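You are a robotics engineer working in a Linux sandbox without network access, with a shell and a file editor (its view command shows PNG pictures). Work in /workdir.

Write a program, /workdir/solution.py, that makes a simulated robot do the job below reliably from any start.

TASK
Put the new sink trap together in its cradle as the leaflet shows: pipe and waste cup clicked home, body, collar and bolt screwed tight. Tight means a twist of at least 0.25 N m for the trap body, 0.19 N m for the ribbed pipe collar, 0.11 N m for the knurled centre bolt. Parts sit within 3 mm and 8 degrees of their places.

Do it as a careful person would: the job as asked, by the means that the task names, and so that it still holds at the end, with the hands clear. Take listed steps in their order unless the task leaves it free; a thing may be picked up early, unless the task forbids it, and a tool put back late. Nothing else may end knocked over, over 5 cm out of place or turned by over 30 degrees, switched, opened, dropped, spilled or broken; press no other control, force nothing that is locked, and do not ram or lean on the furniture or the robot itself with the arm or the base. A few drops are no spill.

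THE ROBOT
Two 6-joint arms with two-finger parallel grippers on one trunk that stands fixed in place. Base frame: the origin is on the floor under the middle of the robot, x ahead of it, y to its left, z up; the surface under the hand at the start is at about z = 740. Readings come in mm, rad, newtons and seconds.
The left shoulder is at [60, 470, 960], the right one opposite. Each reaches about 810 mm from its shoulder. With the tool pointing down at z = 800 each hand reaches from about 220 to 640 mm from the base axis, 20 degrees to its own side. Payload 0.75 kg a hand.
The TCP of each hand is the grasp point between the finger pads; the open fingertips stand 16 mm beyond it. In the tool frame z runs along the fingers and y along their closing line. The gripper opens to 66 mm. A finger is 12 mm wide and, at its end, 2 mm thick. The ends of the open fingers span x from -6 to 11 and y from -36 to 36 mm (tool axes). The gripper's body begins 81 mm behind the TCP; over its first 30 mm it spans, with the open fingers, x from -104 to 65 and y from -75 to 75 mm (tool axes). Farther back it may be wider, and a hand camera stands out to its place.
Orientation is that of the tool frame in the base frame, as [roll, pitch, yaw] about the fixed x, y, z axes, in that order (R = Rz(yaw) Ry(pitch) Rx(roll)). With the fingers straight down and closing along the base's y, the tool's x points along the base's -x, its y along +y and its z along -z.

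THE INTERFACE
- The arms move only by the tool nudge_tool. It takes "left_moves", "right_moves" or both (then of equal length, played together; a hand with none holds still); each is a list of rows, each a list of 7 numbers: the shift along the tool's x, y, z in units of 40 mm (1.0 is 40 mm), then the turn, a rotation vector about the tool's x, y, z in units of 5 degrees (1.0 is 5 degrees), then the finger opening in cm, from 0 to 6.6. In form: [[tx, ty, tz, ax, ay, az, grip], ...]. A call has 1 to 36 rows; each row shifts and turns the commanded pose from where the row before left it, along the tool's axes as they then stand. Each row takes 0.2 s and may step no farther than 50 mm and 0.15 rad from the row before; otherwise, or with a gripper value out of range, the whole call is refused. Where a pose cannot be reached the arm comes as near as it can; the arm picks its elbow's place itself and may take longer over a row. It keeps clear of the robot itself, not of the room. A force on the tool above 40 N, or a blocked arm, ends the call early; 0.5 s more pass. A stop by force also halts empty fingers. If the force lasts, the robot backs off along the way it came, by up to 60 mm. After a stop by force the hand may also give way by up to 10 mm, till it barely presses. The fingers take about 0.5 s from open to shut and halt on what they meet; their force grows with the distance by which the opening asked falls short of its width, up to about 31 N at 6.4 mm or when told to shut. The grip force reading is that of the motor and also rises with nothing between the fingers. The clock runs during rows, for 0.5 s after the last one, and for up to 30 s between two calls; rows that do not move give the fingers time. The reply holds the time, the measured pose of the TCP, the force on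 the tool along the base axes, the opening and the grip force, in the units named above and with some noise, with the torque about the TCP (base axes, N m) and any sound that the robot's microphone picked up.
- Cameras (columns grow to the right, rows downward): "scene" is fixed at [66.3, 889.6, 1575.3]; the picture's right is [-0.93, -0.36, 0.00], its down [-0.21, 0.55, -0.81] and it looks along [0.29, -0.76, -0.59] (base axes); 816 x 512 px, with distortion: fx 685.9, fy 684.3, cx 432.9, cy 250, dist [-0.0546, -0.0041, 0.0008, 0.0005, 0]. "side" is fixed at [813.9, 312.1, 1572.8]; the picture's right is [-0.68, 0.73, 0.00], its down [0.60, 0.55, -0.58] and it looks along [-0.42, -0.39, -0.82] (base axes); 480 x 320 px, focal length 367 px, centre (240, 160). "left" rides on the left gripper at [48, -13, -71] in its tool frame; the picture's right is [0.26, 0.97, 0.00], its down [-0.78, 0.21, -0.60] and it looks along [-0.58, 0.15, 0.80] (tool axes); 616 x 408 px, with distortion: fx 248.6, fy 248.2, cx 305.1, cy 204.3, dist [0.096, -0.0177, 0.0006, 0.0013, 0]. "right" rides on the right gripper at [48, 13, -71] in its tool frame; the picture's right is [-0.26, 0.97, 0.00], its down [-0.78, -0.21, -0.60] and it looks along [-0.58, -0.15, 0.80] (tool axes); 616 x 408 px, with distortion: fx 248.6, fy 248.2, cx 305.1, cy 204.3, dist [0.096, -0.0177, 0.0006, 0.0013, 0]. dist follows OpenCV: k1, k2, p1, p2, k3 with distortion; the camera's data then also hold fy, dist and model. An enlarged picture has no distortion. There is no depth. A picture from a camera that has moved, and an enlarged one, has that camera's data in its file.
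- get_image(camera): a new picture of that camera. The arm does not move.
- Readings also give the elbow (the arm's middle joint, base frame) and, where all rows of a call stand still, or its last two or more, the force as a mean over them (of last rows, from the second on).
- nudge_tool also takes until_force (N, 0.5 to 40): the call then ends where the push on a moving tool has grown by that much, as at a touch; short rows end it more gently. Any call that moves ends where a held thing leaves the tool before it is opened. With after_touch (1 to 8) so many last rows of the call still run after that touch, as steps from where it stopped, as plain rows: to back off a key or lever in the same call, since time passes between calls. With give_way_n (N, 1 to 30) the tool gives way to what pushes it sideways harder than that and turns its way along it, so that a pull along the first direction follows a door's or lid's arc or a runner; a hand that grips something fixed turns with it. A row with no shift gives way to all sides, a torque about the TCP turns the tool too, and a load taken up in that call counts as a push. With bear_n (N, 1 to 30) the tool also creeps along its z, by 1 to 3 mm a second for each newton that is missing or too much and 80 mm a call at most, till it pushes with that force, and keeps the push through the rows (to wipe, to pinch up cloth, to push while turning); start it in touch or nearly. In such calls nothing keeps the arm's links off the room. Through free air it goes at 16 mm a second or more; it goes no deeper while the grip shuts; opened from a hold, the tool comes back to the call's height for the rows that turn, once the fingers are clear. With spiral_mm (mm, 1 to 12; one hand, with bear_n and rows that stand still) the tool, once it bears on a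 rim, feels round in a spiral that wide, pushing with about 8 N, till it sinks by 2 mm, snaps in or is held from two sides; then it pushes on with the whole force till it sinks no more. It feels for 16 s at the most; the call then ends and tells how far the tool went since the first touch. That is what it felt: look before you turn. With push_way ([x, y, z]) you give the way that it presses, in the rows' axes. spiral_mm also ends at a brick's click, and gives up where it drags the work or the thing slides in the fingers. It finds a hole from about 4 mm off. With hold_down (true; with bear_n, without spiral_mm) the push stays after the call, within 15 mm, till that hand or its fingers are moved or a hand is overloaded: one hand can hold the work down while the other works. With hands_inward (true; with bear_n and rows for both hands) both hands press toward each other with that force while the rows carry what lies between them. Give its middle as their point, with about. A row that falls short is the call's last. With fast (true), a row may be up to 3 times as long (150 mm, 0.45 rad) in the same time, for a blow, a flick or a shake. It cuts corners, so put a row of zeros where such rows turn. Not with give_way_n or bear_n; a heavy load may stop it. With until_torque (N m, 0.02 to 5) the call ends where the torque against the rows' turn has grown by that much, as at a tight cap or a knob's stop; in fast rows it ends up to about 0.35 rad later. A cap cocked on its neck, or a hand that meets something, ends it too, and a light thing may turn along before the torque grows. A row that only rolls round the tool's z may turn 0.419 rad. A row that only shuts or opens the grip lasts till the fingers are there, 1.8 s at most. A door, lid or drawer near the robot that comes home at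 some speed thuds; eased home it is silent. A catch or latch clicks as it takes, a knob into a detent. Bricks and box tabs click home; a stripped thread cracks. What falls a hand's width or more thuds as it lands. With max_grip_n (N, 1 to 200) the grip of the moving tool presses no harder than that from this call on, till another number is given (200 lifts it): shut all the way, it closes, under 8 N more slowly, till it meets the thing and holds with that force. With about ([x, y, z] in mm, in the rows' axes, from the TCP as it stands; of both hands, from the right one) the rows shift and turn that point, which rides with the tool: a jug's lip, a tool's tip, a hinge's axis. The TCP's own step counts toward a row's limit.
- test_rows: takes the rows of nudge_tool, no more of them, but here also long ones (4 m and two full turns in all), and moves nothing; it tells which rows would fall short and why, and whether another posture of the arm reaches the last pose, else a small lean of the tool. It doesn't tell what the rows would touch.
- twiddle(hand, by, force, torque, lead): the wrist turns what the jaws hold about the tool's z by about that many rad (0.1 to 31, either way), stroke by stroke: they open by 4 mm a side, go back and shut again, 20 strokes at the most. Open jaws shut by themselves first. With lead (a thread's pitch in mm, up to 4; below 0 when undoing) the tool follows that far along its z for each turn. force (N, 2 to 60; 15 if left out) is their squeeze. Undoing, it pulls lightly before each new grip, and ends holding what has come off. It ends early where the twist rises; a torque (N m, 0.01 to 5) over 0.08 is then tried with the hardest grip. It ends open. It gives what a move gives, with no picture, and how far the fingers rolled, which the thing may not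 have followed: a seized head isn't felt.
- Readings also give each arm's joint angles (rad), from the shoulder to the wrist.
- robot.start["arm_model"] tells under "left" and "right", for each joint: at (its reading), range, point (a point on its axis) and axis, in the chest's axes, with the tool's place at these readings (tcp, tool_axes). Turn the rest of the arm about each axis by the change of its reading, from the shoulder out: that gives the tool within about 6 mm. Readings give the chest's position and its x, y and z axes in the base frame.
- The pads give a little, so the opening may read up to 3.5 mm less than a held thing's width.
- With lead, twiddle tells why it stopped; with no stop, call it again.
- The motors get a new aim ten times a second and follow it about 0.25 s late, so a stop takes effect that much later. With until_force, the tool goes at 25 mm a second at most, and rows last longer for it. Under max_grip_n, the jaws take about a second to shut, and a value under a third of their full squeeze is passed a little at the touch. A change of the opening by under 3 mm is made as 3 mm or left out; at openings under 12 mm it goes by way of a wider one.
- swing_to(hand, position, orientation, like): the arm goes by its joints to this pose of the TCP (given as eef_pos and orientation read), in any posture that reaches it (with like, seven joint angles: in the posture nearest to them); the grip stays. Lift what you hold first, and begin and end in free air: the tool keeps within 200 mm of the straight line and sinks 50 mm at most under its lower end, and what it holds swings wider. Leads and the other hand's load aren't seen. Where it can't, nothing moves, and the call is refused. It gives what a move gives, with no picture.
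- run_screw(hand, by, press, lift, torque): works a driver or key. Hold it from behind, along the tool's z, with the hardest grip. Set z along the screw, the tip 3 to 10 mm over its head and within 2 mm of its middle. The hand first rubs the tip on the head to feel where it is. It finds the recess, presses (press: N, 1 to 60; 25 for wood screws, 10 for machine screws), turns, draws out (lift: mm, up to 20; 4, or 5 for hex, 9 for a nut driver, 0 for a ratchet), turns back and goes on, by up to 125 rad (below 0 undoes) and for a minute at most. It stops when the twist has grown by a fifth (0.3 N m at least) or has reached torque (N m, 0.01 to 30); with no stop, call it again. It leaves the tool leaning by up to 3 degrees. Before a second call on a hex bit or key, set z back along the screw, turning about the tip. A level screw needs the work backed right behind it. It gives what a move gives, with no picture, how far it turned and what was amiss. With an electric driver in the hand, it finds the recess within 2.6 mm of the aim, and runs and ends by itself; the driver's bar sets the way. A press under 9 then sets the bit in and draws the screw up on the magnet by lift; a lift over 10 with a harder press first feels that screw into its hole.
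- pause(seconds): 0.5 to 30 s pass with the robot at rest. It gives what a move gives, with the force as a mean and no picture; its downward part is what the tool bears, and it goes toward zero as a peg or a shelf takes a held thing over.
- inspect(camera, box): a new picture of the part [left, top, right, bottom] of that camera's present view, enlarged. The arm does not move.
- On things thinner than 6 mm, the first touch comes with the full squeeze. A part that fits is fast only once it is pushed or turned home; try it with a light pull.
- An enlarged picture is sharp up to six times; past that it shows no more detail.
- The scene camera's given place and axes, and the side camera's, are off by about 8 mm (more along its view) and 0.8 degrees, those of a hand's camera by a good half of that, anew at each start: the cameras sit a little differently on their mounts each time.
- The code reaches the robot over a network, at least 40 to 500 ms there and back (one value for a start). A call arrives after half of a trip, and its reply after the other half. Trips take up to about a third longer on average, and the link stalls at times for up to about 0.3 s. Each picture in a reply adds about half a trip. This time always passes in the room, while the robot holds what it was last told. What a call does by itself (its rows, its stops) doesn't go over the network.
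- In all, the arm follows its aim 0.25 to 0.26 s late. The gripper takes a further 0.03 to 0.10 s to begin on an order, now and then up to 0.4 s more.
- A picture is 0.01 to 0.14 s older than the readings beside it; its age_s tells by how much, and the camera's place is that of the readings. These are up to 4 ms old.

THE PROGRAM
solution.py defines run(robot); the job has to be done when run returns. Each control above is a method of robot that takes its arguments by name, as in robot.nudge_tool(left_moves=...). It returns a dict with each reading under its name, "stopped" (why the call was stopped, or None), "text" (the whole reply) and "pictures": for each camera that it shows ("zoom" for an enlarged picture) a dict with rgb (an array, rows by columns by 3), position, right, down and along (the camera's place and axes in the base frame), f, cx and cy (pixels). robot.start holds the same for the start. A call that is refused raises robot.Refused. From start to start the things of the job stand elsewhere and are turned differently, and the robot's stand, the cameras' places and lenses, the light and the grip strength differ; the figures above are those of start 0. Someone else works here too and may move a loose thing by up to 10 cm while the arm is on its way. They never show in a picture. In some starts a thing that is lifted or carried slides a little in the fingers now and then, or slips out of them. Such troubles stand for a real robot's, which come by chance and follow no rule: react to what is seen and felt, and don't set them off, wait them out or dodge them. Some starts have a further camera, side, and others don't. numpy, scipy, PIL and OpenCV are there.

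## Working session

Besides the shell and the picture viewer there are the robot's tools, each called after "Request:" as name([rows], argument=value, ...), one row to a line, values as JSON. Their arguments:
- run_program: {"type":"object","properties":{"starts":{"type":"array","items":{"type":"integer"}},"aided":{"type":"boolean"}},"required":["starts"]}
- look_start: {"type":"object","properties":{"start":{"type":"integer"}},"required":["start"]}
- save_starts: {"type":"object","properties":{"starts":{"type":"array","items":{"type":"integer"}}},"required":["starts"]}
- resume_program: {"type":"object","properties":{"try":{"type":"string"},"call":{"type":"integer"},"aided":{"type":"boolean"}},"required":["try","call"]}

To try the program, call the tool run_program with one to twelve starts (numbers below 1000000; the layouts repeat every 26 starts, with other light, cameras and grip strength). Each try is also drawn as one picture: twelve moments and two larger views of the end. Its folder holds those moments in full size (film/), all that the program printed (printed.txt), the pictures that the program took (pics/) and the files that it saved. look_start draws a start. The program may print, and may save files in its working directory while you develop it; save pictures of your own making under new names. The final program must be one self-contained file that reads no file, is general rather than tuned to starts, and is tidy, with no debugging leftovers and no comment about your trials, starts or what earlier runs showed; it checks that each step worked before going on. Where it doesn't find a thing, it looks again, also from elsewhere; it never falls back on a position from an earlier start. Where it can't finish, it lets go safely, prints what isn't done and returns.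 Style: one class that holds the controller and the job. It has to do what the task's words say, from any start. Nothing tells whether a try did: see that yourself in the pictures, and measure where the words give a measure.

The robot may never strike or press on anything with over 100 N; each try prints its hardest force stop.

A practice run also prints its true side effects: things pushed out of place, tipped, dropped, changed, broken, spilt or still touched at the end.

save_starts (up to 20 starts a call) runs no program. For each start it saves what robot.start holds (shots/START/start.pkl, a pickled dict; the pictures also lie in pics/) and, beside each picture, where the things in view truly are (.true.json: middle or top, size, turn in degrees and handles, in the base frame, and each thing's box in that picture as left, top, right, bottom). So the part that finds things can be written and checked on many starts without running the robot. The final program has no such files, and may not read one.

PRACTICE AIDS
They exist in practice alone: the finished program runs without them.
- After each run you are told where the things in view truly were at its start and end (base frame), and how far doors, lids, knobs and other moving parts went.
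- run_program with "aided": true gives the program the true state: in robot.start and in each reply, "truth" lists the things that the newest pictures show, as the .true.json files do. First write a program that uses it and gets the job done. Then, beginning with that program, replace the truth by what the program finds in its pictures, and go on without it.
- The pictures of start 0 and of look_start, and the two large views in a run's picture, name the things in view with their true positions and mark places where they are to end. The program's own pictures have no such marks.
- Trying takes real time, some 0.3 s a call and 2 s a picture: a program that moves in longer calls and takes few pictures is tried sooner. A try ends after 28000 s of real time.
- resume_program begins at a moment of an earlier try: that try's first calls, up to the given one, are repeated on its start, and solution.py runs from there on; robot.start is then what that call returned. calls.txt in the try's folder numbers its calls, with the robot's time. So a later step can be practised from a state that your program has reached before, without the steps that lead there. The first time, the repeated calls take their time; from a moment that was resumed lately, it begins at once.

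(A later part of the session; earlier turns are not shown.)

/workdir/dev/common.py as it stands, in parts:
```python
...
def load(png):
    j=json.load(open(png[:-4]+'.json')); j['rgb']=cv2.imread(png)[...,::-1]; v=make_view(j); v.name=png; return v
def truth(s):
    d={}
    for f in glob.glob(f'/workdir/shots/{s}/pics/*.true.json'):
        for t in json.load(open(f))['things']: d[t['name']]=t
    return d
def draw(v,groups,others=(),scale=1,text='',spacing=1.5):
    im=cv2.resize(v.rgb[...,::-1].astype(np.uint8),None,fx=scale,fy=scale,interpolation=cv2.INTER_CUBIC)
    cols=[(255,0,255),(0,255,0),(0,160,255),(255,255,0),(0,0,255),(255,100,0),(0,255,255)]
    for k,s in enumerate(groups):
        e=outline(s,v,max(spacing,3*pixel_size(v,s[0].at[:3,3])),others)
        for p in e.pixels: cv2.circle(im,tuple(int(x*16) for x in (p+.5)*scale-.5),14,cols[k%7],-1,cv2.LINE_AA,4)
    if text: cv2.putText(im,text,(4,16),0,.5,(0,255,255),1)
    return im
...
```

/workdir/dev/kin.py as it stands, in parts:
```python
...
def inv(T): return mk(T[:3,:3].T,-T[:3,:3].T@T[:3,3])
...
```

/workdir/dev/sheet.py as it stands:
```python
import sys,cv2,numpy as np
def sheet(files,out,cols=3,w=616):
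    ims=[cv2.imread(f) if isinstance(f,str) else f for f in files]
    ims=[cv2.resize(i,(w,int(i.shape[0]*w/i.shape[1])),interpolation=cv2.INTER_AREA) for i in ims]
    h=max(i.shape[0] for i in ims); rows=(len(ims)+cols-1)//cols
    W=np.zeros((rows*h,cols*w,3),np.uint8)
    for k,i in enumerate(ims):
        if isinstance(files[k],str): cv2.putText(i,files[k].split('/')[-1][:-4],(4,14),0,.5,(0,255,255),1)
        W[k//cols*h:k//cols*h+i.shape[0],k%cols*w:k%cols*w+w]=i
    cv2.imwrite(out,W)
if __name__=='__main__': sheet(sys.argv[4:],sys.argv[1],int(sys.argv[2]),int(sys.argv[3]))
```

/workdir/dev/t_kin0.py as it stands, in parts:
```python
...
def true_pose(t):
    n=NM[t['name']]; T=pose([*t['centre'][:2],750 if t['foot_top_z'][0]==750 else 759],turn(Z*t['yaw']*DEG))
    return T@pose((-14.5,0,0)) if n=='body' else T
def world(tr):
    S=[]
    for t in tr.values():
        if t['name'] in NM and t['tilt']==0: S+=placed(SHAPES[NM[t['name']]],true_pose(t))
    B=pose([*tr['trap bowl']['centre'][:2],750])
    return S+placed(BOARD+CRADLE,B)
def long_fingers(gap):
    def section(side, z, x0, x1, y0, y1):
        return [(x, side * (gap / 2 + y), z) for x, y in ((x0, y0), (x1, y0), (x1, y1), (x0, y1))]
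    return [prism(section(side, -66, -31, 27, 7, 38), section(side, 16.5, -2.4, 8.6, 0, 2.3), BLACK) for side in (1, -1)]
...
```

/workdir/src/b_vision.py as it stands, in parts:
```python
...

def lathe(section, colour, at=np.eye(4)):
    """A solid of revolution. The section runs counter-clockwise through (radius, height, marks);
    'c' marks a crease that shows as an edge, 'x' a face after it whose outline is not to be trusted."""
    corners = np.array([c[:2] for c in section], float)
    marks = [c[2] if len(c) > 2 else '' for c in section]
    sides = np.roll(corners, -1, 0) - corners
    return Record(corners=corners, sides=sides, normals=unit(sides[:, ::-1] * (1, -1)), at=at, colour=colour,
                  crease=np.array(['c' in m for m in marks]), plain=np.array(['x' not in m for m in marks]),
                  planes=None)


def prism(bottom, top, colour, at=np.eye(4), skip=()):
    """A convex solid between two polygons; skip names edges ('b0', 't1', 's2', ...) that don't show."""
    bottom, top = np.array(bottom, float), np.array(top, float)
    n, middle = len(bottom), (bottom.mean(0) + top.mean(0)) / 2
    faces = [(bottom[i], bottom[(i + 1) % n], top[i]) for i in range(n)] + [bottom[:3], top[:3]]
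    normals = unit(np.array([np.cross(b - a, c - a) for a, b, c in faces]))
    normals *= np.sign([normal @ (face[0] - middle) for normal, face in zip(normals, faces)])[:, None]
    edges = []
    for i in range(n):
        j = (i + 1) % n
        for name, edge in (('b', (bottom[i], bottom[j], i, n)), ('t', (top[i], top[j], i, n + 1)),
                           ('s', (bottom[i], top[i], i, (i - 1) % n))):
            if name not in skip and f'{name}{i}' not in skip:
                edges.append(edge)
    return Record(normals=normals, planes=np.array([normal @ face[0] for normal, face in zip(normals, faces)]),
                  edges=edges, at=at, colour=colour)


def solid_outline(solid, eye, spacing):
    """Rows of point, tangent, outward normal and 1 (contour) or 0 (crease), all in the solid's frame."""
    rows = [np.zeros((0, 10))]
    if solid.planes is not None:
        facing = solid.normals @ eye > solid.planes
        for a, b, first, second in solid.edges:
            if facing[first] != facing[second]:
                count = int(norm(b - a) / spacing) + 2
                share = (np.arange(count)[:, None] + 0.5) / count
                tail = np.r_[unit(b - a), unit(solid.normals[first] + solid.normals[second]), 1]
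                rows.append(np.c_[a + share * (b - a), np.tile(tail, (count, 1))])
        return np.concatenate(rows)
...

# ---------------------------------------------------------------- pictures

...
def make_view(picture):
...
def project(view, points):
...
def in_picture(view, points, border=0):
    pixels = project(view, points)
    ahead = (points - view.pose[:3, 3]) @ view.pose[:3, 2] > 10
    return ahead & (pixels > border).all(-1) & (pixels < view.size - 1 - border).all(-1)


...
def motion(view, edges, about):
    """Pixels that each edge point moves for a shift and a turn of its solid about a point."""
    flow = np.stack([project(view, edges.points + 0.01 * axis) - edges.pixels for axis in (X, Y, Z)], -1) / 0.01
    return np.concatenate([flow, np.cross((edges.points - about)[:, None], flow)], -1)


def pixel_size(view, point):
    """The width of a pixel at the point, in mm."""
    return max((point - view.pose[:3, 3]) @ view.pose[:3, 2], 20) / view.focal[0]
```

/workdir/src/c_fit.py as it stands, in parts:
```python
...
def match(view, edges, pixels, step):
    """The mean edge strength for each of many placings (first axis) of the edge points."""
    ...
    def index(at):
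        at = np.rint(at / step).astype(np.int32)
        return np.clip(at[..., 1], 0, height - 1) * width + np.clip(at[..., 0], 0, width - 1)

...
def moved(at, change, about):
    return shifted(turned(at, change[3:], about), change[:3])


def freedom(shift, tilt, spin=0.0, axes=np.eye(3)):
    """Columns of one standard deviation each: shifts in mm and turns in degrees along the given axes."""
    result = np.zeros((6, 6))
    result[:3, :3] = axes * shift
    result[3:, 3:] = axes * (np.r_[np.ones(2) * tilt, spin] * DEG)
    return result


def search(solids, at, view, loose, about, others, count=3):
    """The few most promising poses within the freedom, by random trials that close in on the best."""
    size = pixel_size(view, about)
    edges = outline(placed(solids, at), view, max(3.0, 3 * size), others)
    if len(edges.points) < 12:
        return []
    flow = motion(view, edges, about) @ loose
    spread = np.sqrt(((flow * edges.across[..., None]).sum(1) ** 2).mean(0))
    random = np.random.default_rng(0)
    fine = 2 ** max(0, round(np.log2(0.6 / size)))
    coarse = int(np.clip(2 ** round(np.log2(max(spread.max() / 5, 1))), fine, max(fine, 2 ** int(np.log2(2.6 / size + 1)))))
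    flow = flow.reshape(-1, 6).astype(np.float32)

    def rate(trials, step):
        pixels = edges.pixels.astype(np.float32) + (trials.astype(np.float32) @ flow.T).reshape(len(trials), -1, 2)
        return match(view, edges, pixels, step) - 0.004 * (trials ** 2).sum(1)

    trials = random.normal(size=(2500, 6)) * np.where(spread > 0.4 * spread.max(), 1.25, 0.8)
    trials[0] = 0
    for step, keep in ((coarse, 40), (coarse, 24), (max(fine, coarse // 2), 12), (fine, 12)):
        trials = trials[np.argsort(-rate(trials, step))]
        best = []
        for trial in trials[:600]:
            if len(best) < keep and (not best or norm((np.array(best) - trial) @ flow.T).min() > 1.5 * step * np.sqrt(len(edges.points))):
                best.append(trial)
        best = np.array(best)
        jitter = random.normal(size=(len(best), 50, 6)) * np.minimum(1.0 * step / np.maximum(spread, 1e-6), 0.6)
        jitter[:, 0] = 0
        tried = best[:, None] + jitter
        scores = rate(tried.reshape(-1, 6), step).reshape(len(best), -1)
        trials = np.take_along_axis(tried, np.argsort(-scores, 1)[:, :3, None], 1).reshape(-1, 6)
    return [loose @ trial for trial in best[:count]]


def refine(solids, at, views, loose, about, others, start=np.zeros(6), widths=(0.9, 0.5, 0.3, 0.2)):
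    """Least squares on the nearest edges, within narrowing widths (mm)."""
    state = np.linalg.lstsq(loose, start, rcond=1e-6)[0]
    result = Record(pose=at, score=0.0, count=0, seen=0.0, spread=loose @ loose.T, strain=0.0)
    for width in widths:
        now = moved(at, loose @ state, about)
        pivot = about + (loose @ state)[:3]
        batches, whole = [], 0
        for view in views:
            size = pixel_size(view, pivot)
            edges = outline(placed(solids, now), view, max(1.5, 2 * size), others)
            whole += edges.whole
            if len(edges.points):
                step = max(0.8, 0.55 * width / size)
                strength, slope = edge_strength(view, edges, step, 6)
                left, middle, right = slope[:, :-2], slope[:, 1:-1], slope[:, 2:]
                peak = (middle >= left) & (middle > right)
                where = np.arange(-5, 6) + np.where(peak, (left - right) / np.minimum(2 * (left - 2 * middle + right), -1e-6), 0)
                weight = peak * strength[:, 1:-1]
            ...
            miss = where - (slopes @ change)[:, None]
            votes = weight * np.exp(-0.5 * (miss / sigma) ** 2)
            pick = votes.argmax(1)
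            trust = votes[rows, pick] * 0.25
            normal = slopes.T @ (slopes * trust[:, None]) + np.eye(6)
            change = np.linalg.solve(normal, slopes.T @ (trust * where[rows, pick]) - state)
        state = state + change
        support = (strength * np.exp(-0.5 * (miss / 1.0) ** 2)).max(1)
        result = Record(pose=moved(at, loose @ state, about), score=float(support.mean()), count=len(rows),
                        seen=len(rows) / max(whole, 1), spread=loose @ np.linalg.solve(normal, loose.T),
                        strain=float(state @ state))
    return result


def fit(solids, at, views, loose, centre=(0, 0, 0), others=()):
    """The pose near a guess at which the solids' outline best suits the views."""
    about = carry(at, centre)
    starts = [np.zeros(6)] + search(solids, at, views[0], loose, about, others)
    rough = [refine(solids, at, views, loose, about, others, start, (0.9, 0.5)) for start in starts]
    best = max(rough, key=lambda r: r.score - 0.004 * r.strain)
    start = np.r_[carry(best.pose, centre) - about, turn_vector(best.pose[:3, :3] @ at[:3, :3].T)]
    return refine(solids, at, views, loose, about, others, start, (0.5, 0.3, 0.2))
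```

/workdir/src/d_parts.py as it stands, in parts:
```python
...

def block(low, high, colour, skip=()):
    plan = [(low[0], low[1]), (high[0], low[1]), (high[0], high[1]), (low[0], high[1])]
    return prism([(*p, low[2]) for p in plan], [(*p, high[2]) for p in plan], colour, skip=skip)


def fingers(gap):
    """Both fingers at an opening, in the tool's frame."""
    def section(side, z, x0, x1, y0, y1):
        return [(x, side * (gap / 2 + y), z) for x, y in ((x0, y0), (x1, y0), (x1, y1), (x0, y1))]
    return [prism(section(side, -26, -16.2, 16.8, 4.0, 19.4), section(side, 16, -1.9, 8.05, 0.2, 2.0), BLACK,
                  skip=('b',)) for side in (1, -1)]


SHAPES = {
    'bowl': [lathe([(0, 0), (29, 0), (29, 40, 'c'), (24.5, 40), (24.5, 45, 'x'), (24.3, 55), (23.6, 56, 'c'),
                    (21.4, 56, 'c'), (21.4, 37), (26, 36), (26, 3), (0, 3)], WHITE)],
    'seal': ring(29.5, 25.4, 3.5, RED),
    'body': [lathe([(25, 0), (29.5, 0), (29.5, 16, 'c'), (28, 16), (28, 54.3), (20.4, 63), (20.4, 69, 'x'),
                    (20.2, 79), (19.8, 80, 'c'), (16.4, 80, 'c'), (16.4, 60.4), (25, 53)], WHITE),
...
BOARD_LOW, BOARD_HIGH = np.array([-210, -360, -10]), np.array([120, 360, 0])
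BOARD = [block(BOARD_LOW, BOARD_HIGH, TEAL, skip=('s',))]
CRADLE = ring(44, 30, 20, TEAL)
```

```bash
cd /workdir; cat > src/a_geom.py <<'E'
import itertools
from types import SimpleNamespace as Record

import cv2
import numpy as np
from scipy.spatial.transform import Rotation

DEG = np.pi / 180
X, Y, Z = np.eye(3)


# ---------------------------------------------------------------- poses (4 x 4 matrices, or arrays of them)

def turn(vector):
    """Rotation matrix of a rotation vector."""
    vector = np.asarray(vector, float)
    return Rotation.from_rotvec(vector.reshape(-1, 3)).as_matrix().reshape(vector.shape + (3,))


def turn_vector(matrix):
    return Rotation.from_matrix(matrix[:3, :3]).as_rotvec()


def pose(place=(0, 0, 0), axes=np.eye(3)):
    place = np.asarray(place, float)
    result = np.zeros(np.broadcast_shapes(place.shape[:-1], axes.shape[:-2]) + (4, 4))
    result[..., :3, :3], result[..., :3, 3], result[..., 3, 3] = axes, place, 1
    return result


def spun(axis, angles):
    """Poses that turn about an axis through the origin."""
    return pose(axes=turn(np.multiply.outer(angles, axis)))


def inverse(a):
    return np.linalg.inv(a)


def carry(a, points):
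    return np.asarray(points, float) @ a[:3, :3].T + a[:3, 3]


def shifted(a, by):
    return pose(a[..., :3, 3] + by, a[..., :3, :3])


def turned(a, vector, about):
    return pose(about, turn(vector)) @ shifted(a, -about)


def norm(v):
    return np.sqrt((np.asarray(v) ** 2).sum(-1))


def unit(v):
    return v / np.maximum(norm(v), 1e-9)[..., None]


def wrap(angle):
    return (angle + np.pi) % (2 * np.pi) - np.pi


def swing(a, b):
    """The shortest turn that takes the direction a to the direction b."""
    axis = np.cross(a, b)
    if norm(axis) < 1e-9 and a @ b < 0:
        return np.pi * unit(np.cross(a, X if abs(a[0]) < 0.7 else Y))
    return unit(axis) * np.arctan2(norm(axis), a @ b)


def heading(v):
    return np.arctan2(v[..., 1], v[..., 0])


def lean(a):
    """The angle between a pose's z axis and the vertical."""
    return np.arccos(np.clip(a[..., 2, 2], -1, 1))


def difference(a, b):
    """The shift and the turn that lead from the pose a to the pose b."""
    return np.r_[b[:3, 3] - a[:3, 3], turn_vector(b[:3, :3] @ a[:3, :3].T)]


def straight(a, b, step):
    """Poses on the straight way from a to b, a step (mm) or a quarter of as many degrees apart."""
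    change = difference(a, b)
    count = int(max(norm(change[:3]), norm(change[3:]) / DEG * 4) / step) + 1
    share = np.arange(1, count + 1)[:, None] / count
    return pose(a[:3, 3] + share * change[:3], turn(share * change[3:]) @ a[:3, :3])


def leverage(frame, about):
    """The shift and turn at a point that come of a small shift and turn of a frame along its own axes."""
    axes = frame[:3, :3]
    return np.block([[axes, np.cross(axes.T, about - frame[:3, 3]).T], [np.zeros((3, 3)), axes]])
E
python - <<'E'
s=open('/workdir/src/b_vision.py').read()
head=s[:s.index('def lathe')]; tail=s[s.index('# ---------------------------------------------------------------- pictures'):]
mid='''def lathe(section, colour, at=np.eye(4)):
    """A solid of revolution. The section runs counter-clockwise through (radius, height, marks);
    'c' marks a crease that shows as an edge, 'x' a face after it whose outline is not to be trusted."""
    corners = np.array([c[:2] for c in section], float)
    marks = [c[2] if len(c) > 2 else '' for c in section]
    sides = np.roll(corners, -1, 0) - corners
    middle = np.array([0, (corners[:, 1].min() + corners[:, 1].max()) / 2])
    return Record(corners=corners, sides=sides, normals=unit(sides[:, ::-1] * (1, -1)), planes=None,
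                  crease=np.array(['c' in m for m in marks]), plain=np.array(['x' not in m for m in marks]),
                  middle=middle[1] * Z, radius=norm(corners - middle).max(), at=at, colour=colour, cache={})


def prism(bottom, top, colour, skip=()):
    """A convex solid between two polygons; skip names the edges ('bottom', 'top', 'side') that don't show."""
    bottom, top = np.array(bottom, float), np.array(top, float)
    n, middle = len(bottom), (bottom.mean(0) + top.mean(0)) / 2
    faces = [(bottom[i], bottom[(i + 1) % n], top[i]) for i in range(n)] + [bottom[:3], top[:3]]
    normals = unit(np.array([np.cross(b - a, c - a) for a, b, c in faces]))
    normals *= np.sign([normal @ (face[0] - middle) for normal, face in zip(normals, faces)])[:, None]
    edges = [edge for i in range(n) for name, *edge in (('bottom', bottom[i], bottom[(i + 1) % n], i, n),
                                                        ('top', top[i], top[(i + 1) % n], i, n + 1),
                                                        ('side', bottom[i], top[i], i, (i - 1) % n))
             if name not in skip]
    return Record(normals=normals, planes=np.array([normal @ face[0] for normal, face in zip(normals, faces)]),
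                  edges=edges, middle=middle, radius=norm(np.r_[bottom, top] - middle).max(),
                  at=np.eye(4), colour=colour, cache={})


def subdivide(counts):
    """For lines cut into so many pieces each: every piece's line and the share of it at its middle."""
    which = np.repeat(np.arange(len(counts)), counts)
    return which, (np.arange(len(which)) - (np.cumsum(counts) - counts)[which] + 0.5) / counts[which]


def prism_outline(solid, eye, spacing):
    """Points, tangents and outward normals of a prism's contour, in its own frame, and that they are contour."""
    if not solid.edges:
        return np.zeros((0, 10))
    a, b, first, second = map(np.array, zip(*solid.edges))
    facing = solid.normals @ eye > solid.planes
    i, share = subdivide((norm(b - a) / spacing + 2).astype(int) * (facing[first] != facing[second]))
    return np.c_[a[i] + share[:, None] * (b - a)[i], unit(b - a)[i],
                 unit(solid.normals[first] + solid.normals[second])[i], np.ones(len(i))]


def lathe_outline(solid, eye, spacing):
    """Points, tangents and outward normals of a lathe's edges, in its own frame, and whether they are contour."""
    away, bearing = np.hypot(*eye[:2]) + 1e-6, heading(eye)
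    r, z = solid.corners.T
    after, before = solid.normals, np.roll(solid.normals, 1, 0)
    shown = (r > 0) & (solid.crease | (solid.plain & np.roll(solid.plain, 1)))
    i, share = subdivide((2 * np.pi * r / spacing + 6).astype(int) * shown)
    angle = 2 * np.pi * share
    front = [n[i, 0] * (away * np.cos(angle) - r[i]) + n[i, 1] * (eye[2] - z[i]) > 0 for n in (before, after)]
    contour = (front[0] != front[1]) & (before[:, 0] * after[:, 1] > before[:, 1] * after[:, 0])[i]
    keep = contour | (front[0] & front[1] & solid.crease[i])
    i, angle, contour = i[keep], angle[keep] + bearing, contour[keep]
    c, s, out = np.cos(angle), np.sin(angle), unit(before + after)[i]
    rows = [np.stack([r[i] * c, r[i] * s, z[i], -s, c, 0 * c, out[:, 0] * c, out[:, 0] * s, out[:, 1], contour], 1)]
    cosine = (r - after[:, 1] * (eye[2] - z) / np.maximum(after[:, 0], 0.05)) / away
    shown = solid.plain & (after[:, 0] > 0.05) & (np.abs(cosine) < 1)
    i, share = subdivide((norm(solid.sides) / spacing + 0.5).astype(int) * shown)
    flat = np.stack([solid.corners[i] + share[:, None] * solid.sides[i], unit(solid.sides)[i], after[i]], 1)
    for side in (1, -1):
        angle = bearing + side * np.arccos(cosine[i])[:, None]
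        vectors = np.stack([flat[..., 0] * np.cos(angle), flat[..., 0] * np.sin(angle), flat[..., 1]], -1)
        rows.append(np.c_[vectors.reshape(-1, 9), np.ones(len(i))])
    return np.concatenate(rows)


def blocked(solid, points, eye):
    """Which of the points the solid hides from the eye, all in the solid's frame."""
    rays = eye - points
    with np.errstate(divide='ignore', invalid='ignore'):
        if solid.planes is not None:
            slope = rays @ solid.normals.T
            cut = (solid.planes - points @ solid.normals.T) / slope
            enter = np.where(slope < 0, cut, 0).max(1, initial=0)
            return enter < np.where(slope > 0, cut, 1).min(1, initial=1)
        rise = np.where(np.abs(solid.sides[:, 1]) < 1e-3, 1e-3, solid.sides[:, 1])
        taper, height = solid.sides[:, 0] / rise, points[:, 2:] - solid.corners[:, 1]
        r, growth = solid.corners[:, 0] + taper * height, taper * rays[:, 2:]
        a = (rays[:, :2] ** 2).sum(1)[:, None] - growth ** 2
        b = (rays[:, :2] * points[:, :2]).sum(1)[:, None] - r * growth
        root = np.sqrt(b * b - a * ((points[:, :2] ** 2).sum(1)[:, None] - r * r))
        hit = np.zeros(len(points), bool)
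        for t in ((root - b) / a, (-root - b) / a):
            share = (height + t * rays[:, 2:]) / rise
            hit |= ((t > 0) & (t < 1) & (share >= 0) & (share <= 1)).any(1)
    return hit


def in_sight(points, eye, solids):
    """Which of the points none of the solids hides from the eye."""
    free = np.ones(len(points), bool)
    if len(solids) and len(points):
        middles = np.array([carry(solid.at, solid.middle) for solid in solids]) - eye
        radii = np.array([solid.radius for solid in solids])
        along = unit(points - eye) @ middles.T
        near = ((middles ** 2).sum(1) - along ** 2 < radii ** 2) & (along - radii < norm(points - eye)[:, None])
        for k in np.flatnonzero(near.any(0)):
            chosen, back = near[:, k] & free, inverse(solids[k].at)
            free[chosen] = ~blocked(solids[k], carry(back, points[chosen]), carry(back, eye))
    return free


def placed(solids, at):
    """Copies of the solids, moved by a pose."""
    return [Record(**{**vars(solid), 'at': at @ solid.at}) for solid in solids]


def outline(solids, view, spacing, others=()):
    """The edge points that the view should show of the solids, with the others in the way."""
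    eye, rows = view.pose[:3, 3], []
    for solid in solids:
        part = (lathe_outline if solid.planes is None else prism_outline)(solid, carry(inverse(solid.at), eye), spacing)
        vectors = (part[:, :9].reshape(-1, 3) @ solid.at[:3, :3].T).reshape(-1, 9)
        vectors[:, :3] += solid.at[:3, 3]
        rows.append(np.c_[vectors, part[:, 9], np.full(len(part), solid.colour)])
    rows = np.concatenate(rows)
    rows = rows[in_sight(rows[:, :3] + 0.1 * rows[:, 6:9], eye, solids)]
    whole = len(rows)
    rows = rows[in_picture(view, rows[:, :3], 3)]
    rows = rows[in_sight(rows[:, :3] + 0.7 * rows[:, 6:9], eye, others)]
    points = rows[:, :3]
    pixels, ahead, outside = project(view, np.array([points, points + 0.1 * rows[:, 3:6], points + 0.1 * rows[:, 6:9]]))
    across = unit(ahead - pixels)[:, ::-1] * (1, -1)
    across *= np.where(((outside - pixels) * across).sum(1) < 0, -1, 1)[:, None]
    return Record(points=points, pixels=pixels, across=across, contour=rows[:, 9] > 0,
                  colours=rows[:, 10].astype(int), whole=whole)


'''
open('/workdir/src/b_vision.py','w').write(head+mid.replace(', cache={})',')')+tail)
s=open('/workdir/src/d_parts.py').read()
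s=s.replace("skip=('b',)","skip=('bottom',)").replace("skip=('s',)","skip=('side',)")
open('/workdir/src/d_parts.py','w').write(s)
E
cd dev; cat > t.py <<'E'
from common import *
from t_kin0 import *
ims=[]
D=pickle.load(open('kin_15.pkl','rb')); st,out=pickle.load(open('/workdir/runs/008_start15/data.pkl','rb')); tr=truth(15)
for k in (3,8,14,30,35,40):
    v=make_view(out[k]['pic']); v.pose=D[k]['true']@D[k]['mount']; W=world(tr); oth=placed(long_fingers(66),D[k]['true'])
    t=time.time(); r=fit(W,np.eye(4),[v],freedom(3,1,1),centre=D[k]['true'][:3,3],others=oth); print(time.time()-t,r.score,r.count)
    t=time.time(); r2=fit(SHAPES['cup'],true_pose(tr['waste cup']),[v],freedom(3,1,0),others=oth); print('  ',time.time()-t,r2.score,r2.count)
    ims.append(draw(v,[placed(W,r.pose)],oth))
sheet(ims,'/workdir/pics/a.png',3,616)
E
python t.py
```

```text
0.9823753833770752 0.6417672632018938 2306
   0.1759655475616455 0.6801941784815675 324
0.6410040855407715 0.6793130339312371 1462
   0.0048980712890625 0.0 0
0.5649793148040771 0.710024526593902 1533
   0.004817962646484375 0.0 0
0.6785805225372314 0.734086896066772 1738
   0.0034589767456054688 0.0 0
0.3589191436767578 0.78907705200638 1173
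   0.0033571720123291016 0.0 0
0.2514078617095947 0.8343853345659195 675
   0.0031456947326660156 0.0 0
```

View /workdir/pics/a.png

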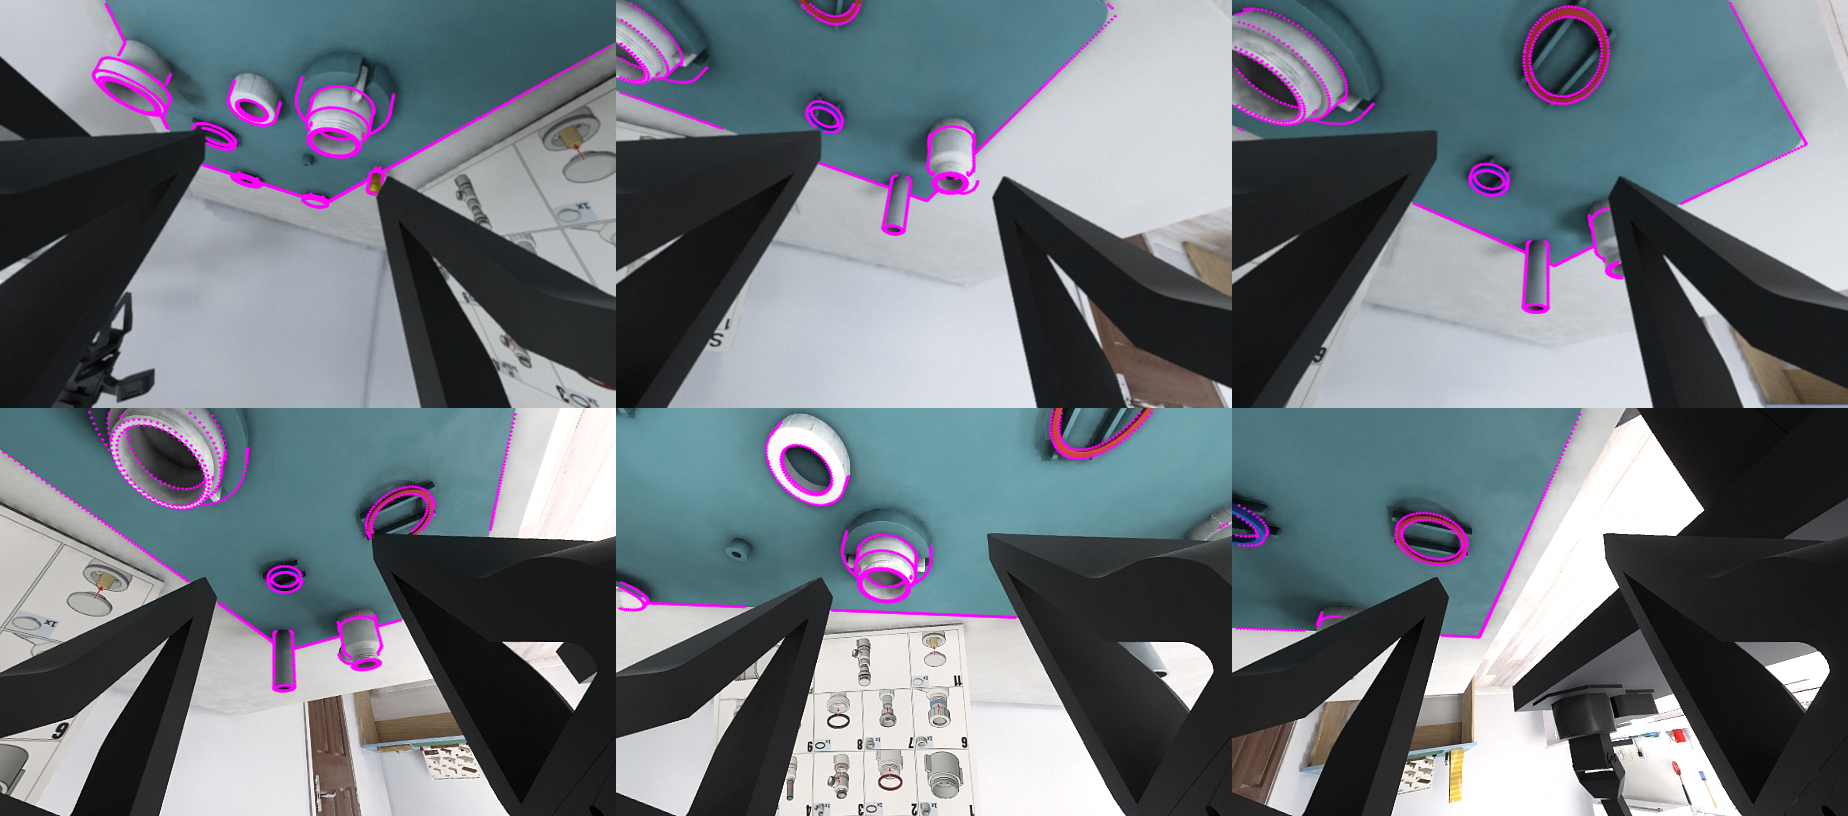

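```bash
cd /workdir; python - <<'E'
s=open('src/b_vision.py').read()
s=s.replace('''def outline(solids, view, spacing, others=()):
    """The edge points that the view should show of the solids, with the others in the way."""
    eye, rows = view.pose[:3, 3], []
    for solid in solids:
''','''def outline(solids, view, apart, others=()):
    """The edge points, so many pixels or mm apart, that the view should show of the solids, with the others in the way."""
    eye, rows = view.pose[:3, 3], []
    for solid in solids:
        spacing = apart * max(0.6, pixel_size(view, carry(solid.at, solid.middle)))
''')
s=s.replace("""    return max((point - view.pose[:3, 3]) @ view.pose[:3, 2], 20) / view.focal[0]""","""    return norm(point - view.pose[:3, 3]) / view.focal[0]""")
s=s.replace("""        along = unit(points - eye) @ middles.T
""","""        radii *= [solid.hides for solid in solids]
        along = unit(points - eye) @ middles.T
""")
s=s.replace("radius=norm(corners - middle).max(), at=at, colour=colour)","radius=norm(corners - middle).max(), at=at, colour=colour, hides=True)")
s=s.replace("def prism(bottom, top, colour, skip=()):","def prism(bottom, top, colour, skip=(), hides=True):").replace("at=np.eye(4), colour=colour)","at=np.eye(4), colour=colour, hides=hides)")
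open('src/b_vision.py','w').write(s)
s=open('src/c_fit.py').read()
a=s.index('def search'); b=s.index('def refine'); c=s.index('def fit(')
s=s[:a]+'''def search(solids, at, view, loose, about, others, count=3):
    """The few most promising changes of pose within the freedom, by random trials that close in on the best."""
    size = pixel_size(view, about)
    edges = outline(placed(solids, at), view, 4, others)
    if len(edges.points) < 12:
        return []
    flow = motion(view, edges, about) @ loose
    spread, mix = np.linalg.svd((flow * edges.across[..., None]).sum(1) / np.sqrt(len(flow)), full_matrices=False)[1:]
    if spread[0] < max(0.7, 0.25 / size):
        return []
    loose, flow = loose @ mix.T, (flow @ mix.T).reshape(-1, 6).astype(np.float32)
    random = np.random.default_rng(0)
    fine = 2 ** max(0, round(np.log2(0.6 / size)))
    coarse = int(np.clip(2 ** round(np.log2(max(spread[0] / 5, 1))), fine, max(fine, 2 ** int(np.log2(2.6 / size + 1)))))

    def rate(trials, step):
        pixels = edges.pixels.astype(np.float32) + (trials.astype(np.float32) @ flow.T).reshape(len(trials), -1, 2)
        return match(view, edges, pixels, step) - 0.004 * (trials ** 2).sum(1)

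    number = int(np.clip(np.prod(np.maximum(3 * spread / coarse, 1)), 200, 5000))
    trials = random.normal(size=(number, 6)) * np.where(spread > 0.4 * spread[0], 1.3, 0.9)
    trials[0] = 0
    for step, keep in ((coarse, 30), (coarse, 16), (max(fine, coarse // 2), 8), (fine, 6)):
        trials, best = trials[np.argsort(-rate(trials, step))], []
        while len(trials) and len(best) < min(keep, number // 40):
            best.append(trials[0])
            trials = trials[norm((trials - trials[0]) * spread) > step]
        jitter = random.normal(size=(len(best), 40, 6)) * np.minimum(0.7 * step / np.maximum(spread, 1e-6), 0.6)
        jitter[:, 0] = 0
        tried = np.array(best)[:, None] + jitter
        scores = rate(tried.reshape(-1, 6), step).reshape(len(best), -1)
        trials = np.take_along_axis(tried, np.argsort(-scores, 1)[:, :3, None], 1).reshape(-1, 6)
    return [loose @ trial for trial in best[:count]]


'''+s[b:c]+'''def fit(solids, at, views, loose, centre=(0, 0, 0), others=()):
    """The pose near a guess at which the solids' outline best suits the views."""
    about = carry(at, centre)
    starts = [np.zeros(6)] + search(solids, at, views[0], loose, about, others)
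    rough = [refine(solids, at, views, loose, about, others, start, (0.9, 0.5)) for start in starts]
    best = max(rough, key=lambda r: r.score - 0.004 * r.strain)
    return refine(solids, at, views, loose, about, others, best.change, (0.5, 0.3, 0.2))
'''
s=s.replace("def refine(solids, at, views, loose, about, others, start=np.zeros(6), widths=(0.9, 0.5, 0.3, 0.2)):","def refine(solids, at, views, loose, about, others, start, widths):")
s=s.replace("result = Record(pose=at, score=0.0,","result = Record(pose=at, change=np.zeros(6), score=0.0,")
s=s.replace("result = Record(pose=moved(at, loose @ state, about), score=float(support.mean()), count=len(rows),\n                        seen=len(rows) / max(whole, 1), spread=loose @ np.linalg.solve(normal, loose.T),\n                        strain=float(state @ state))",
"result = Record(pose=moved(at, loose @ state, about), change=loose @ state, score=float(support.mean()),\n                        count=len(rows), seen=len(rows) / max(whole, 1), strain=float(state @ state),\n                        spread=loose @ np.linalg.solve(normal, loose.T))")
s=s.replace("view, max(1.5, 2 * size), others)","view, 2.5, others)")
open('src/c_fit.py','w').write(s)
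s=open('src/d_parts.py').read()
s=s.replace("def block(low, high, colour, skip=()):","def block(low, high, colour, **options):").replace("colour, skip=skip)","colour, **options)").replace("TEAL, skip=('side',))","TEAL, skip=('side',), hides=False)")
open('src/d_parts.py','w').write(s)
s=open('dev/common.py').read()
s=s.replace("outline(s,v,max(spacing,3*pixel_size(v,s[0].at[:3,3])),others)","outline(s,v,spacing,others)").replace("spacing=1.5","spacing=4")
open('dev/common.py','w').write(s)
E
cd dev; python t.py; cd ..; ls runs/00[3-7]*/pics/*.png | wc -l; python dev/sheet.py pics/b.png 6 330 $(ls runs/006*/pics/*zoom.png runs/007*/pics/*zoom.png| head -48)
```

```text
0.13897109031677246 0.649141331271991 1222
   0.1367039680480957 0.6774442134529666 219
0.10229969024658203 0.6581413445062315 682
   0.002336263656616211 0.0 0
0.16999578475952148 0.6905300085272875 920
   0.0026671886444091797 0.0 0
0.14658689498901367 0.7426829221435108 1007
   0.0027599334716796875 0.0 0
0.13360834121704102 0.7689486808480718 801
   0.0027494430541992188 0.0 0
0.09665989875793457 0.8292656722680147 419
   0.0027403831481933594 0.0 0
118
```

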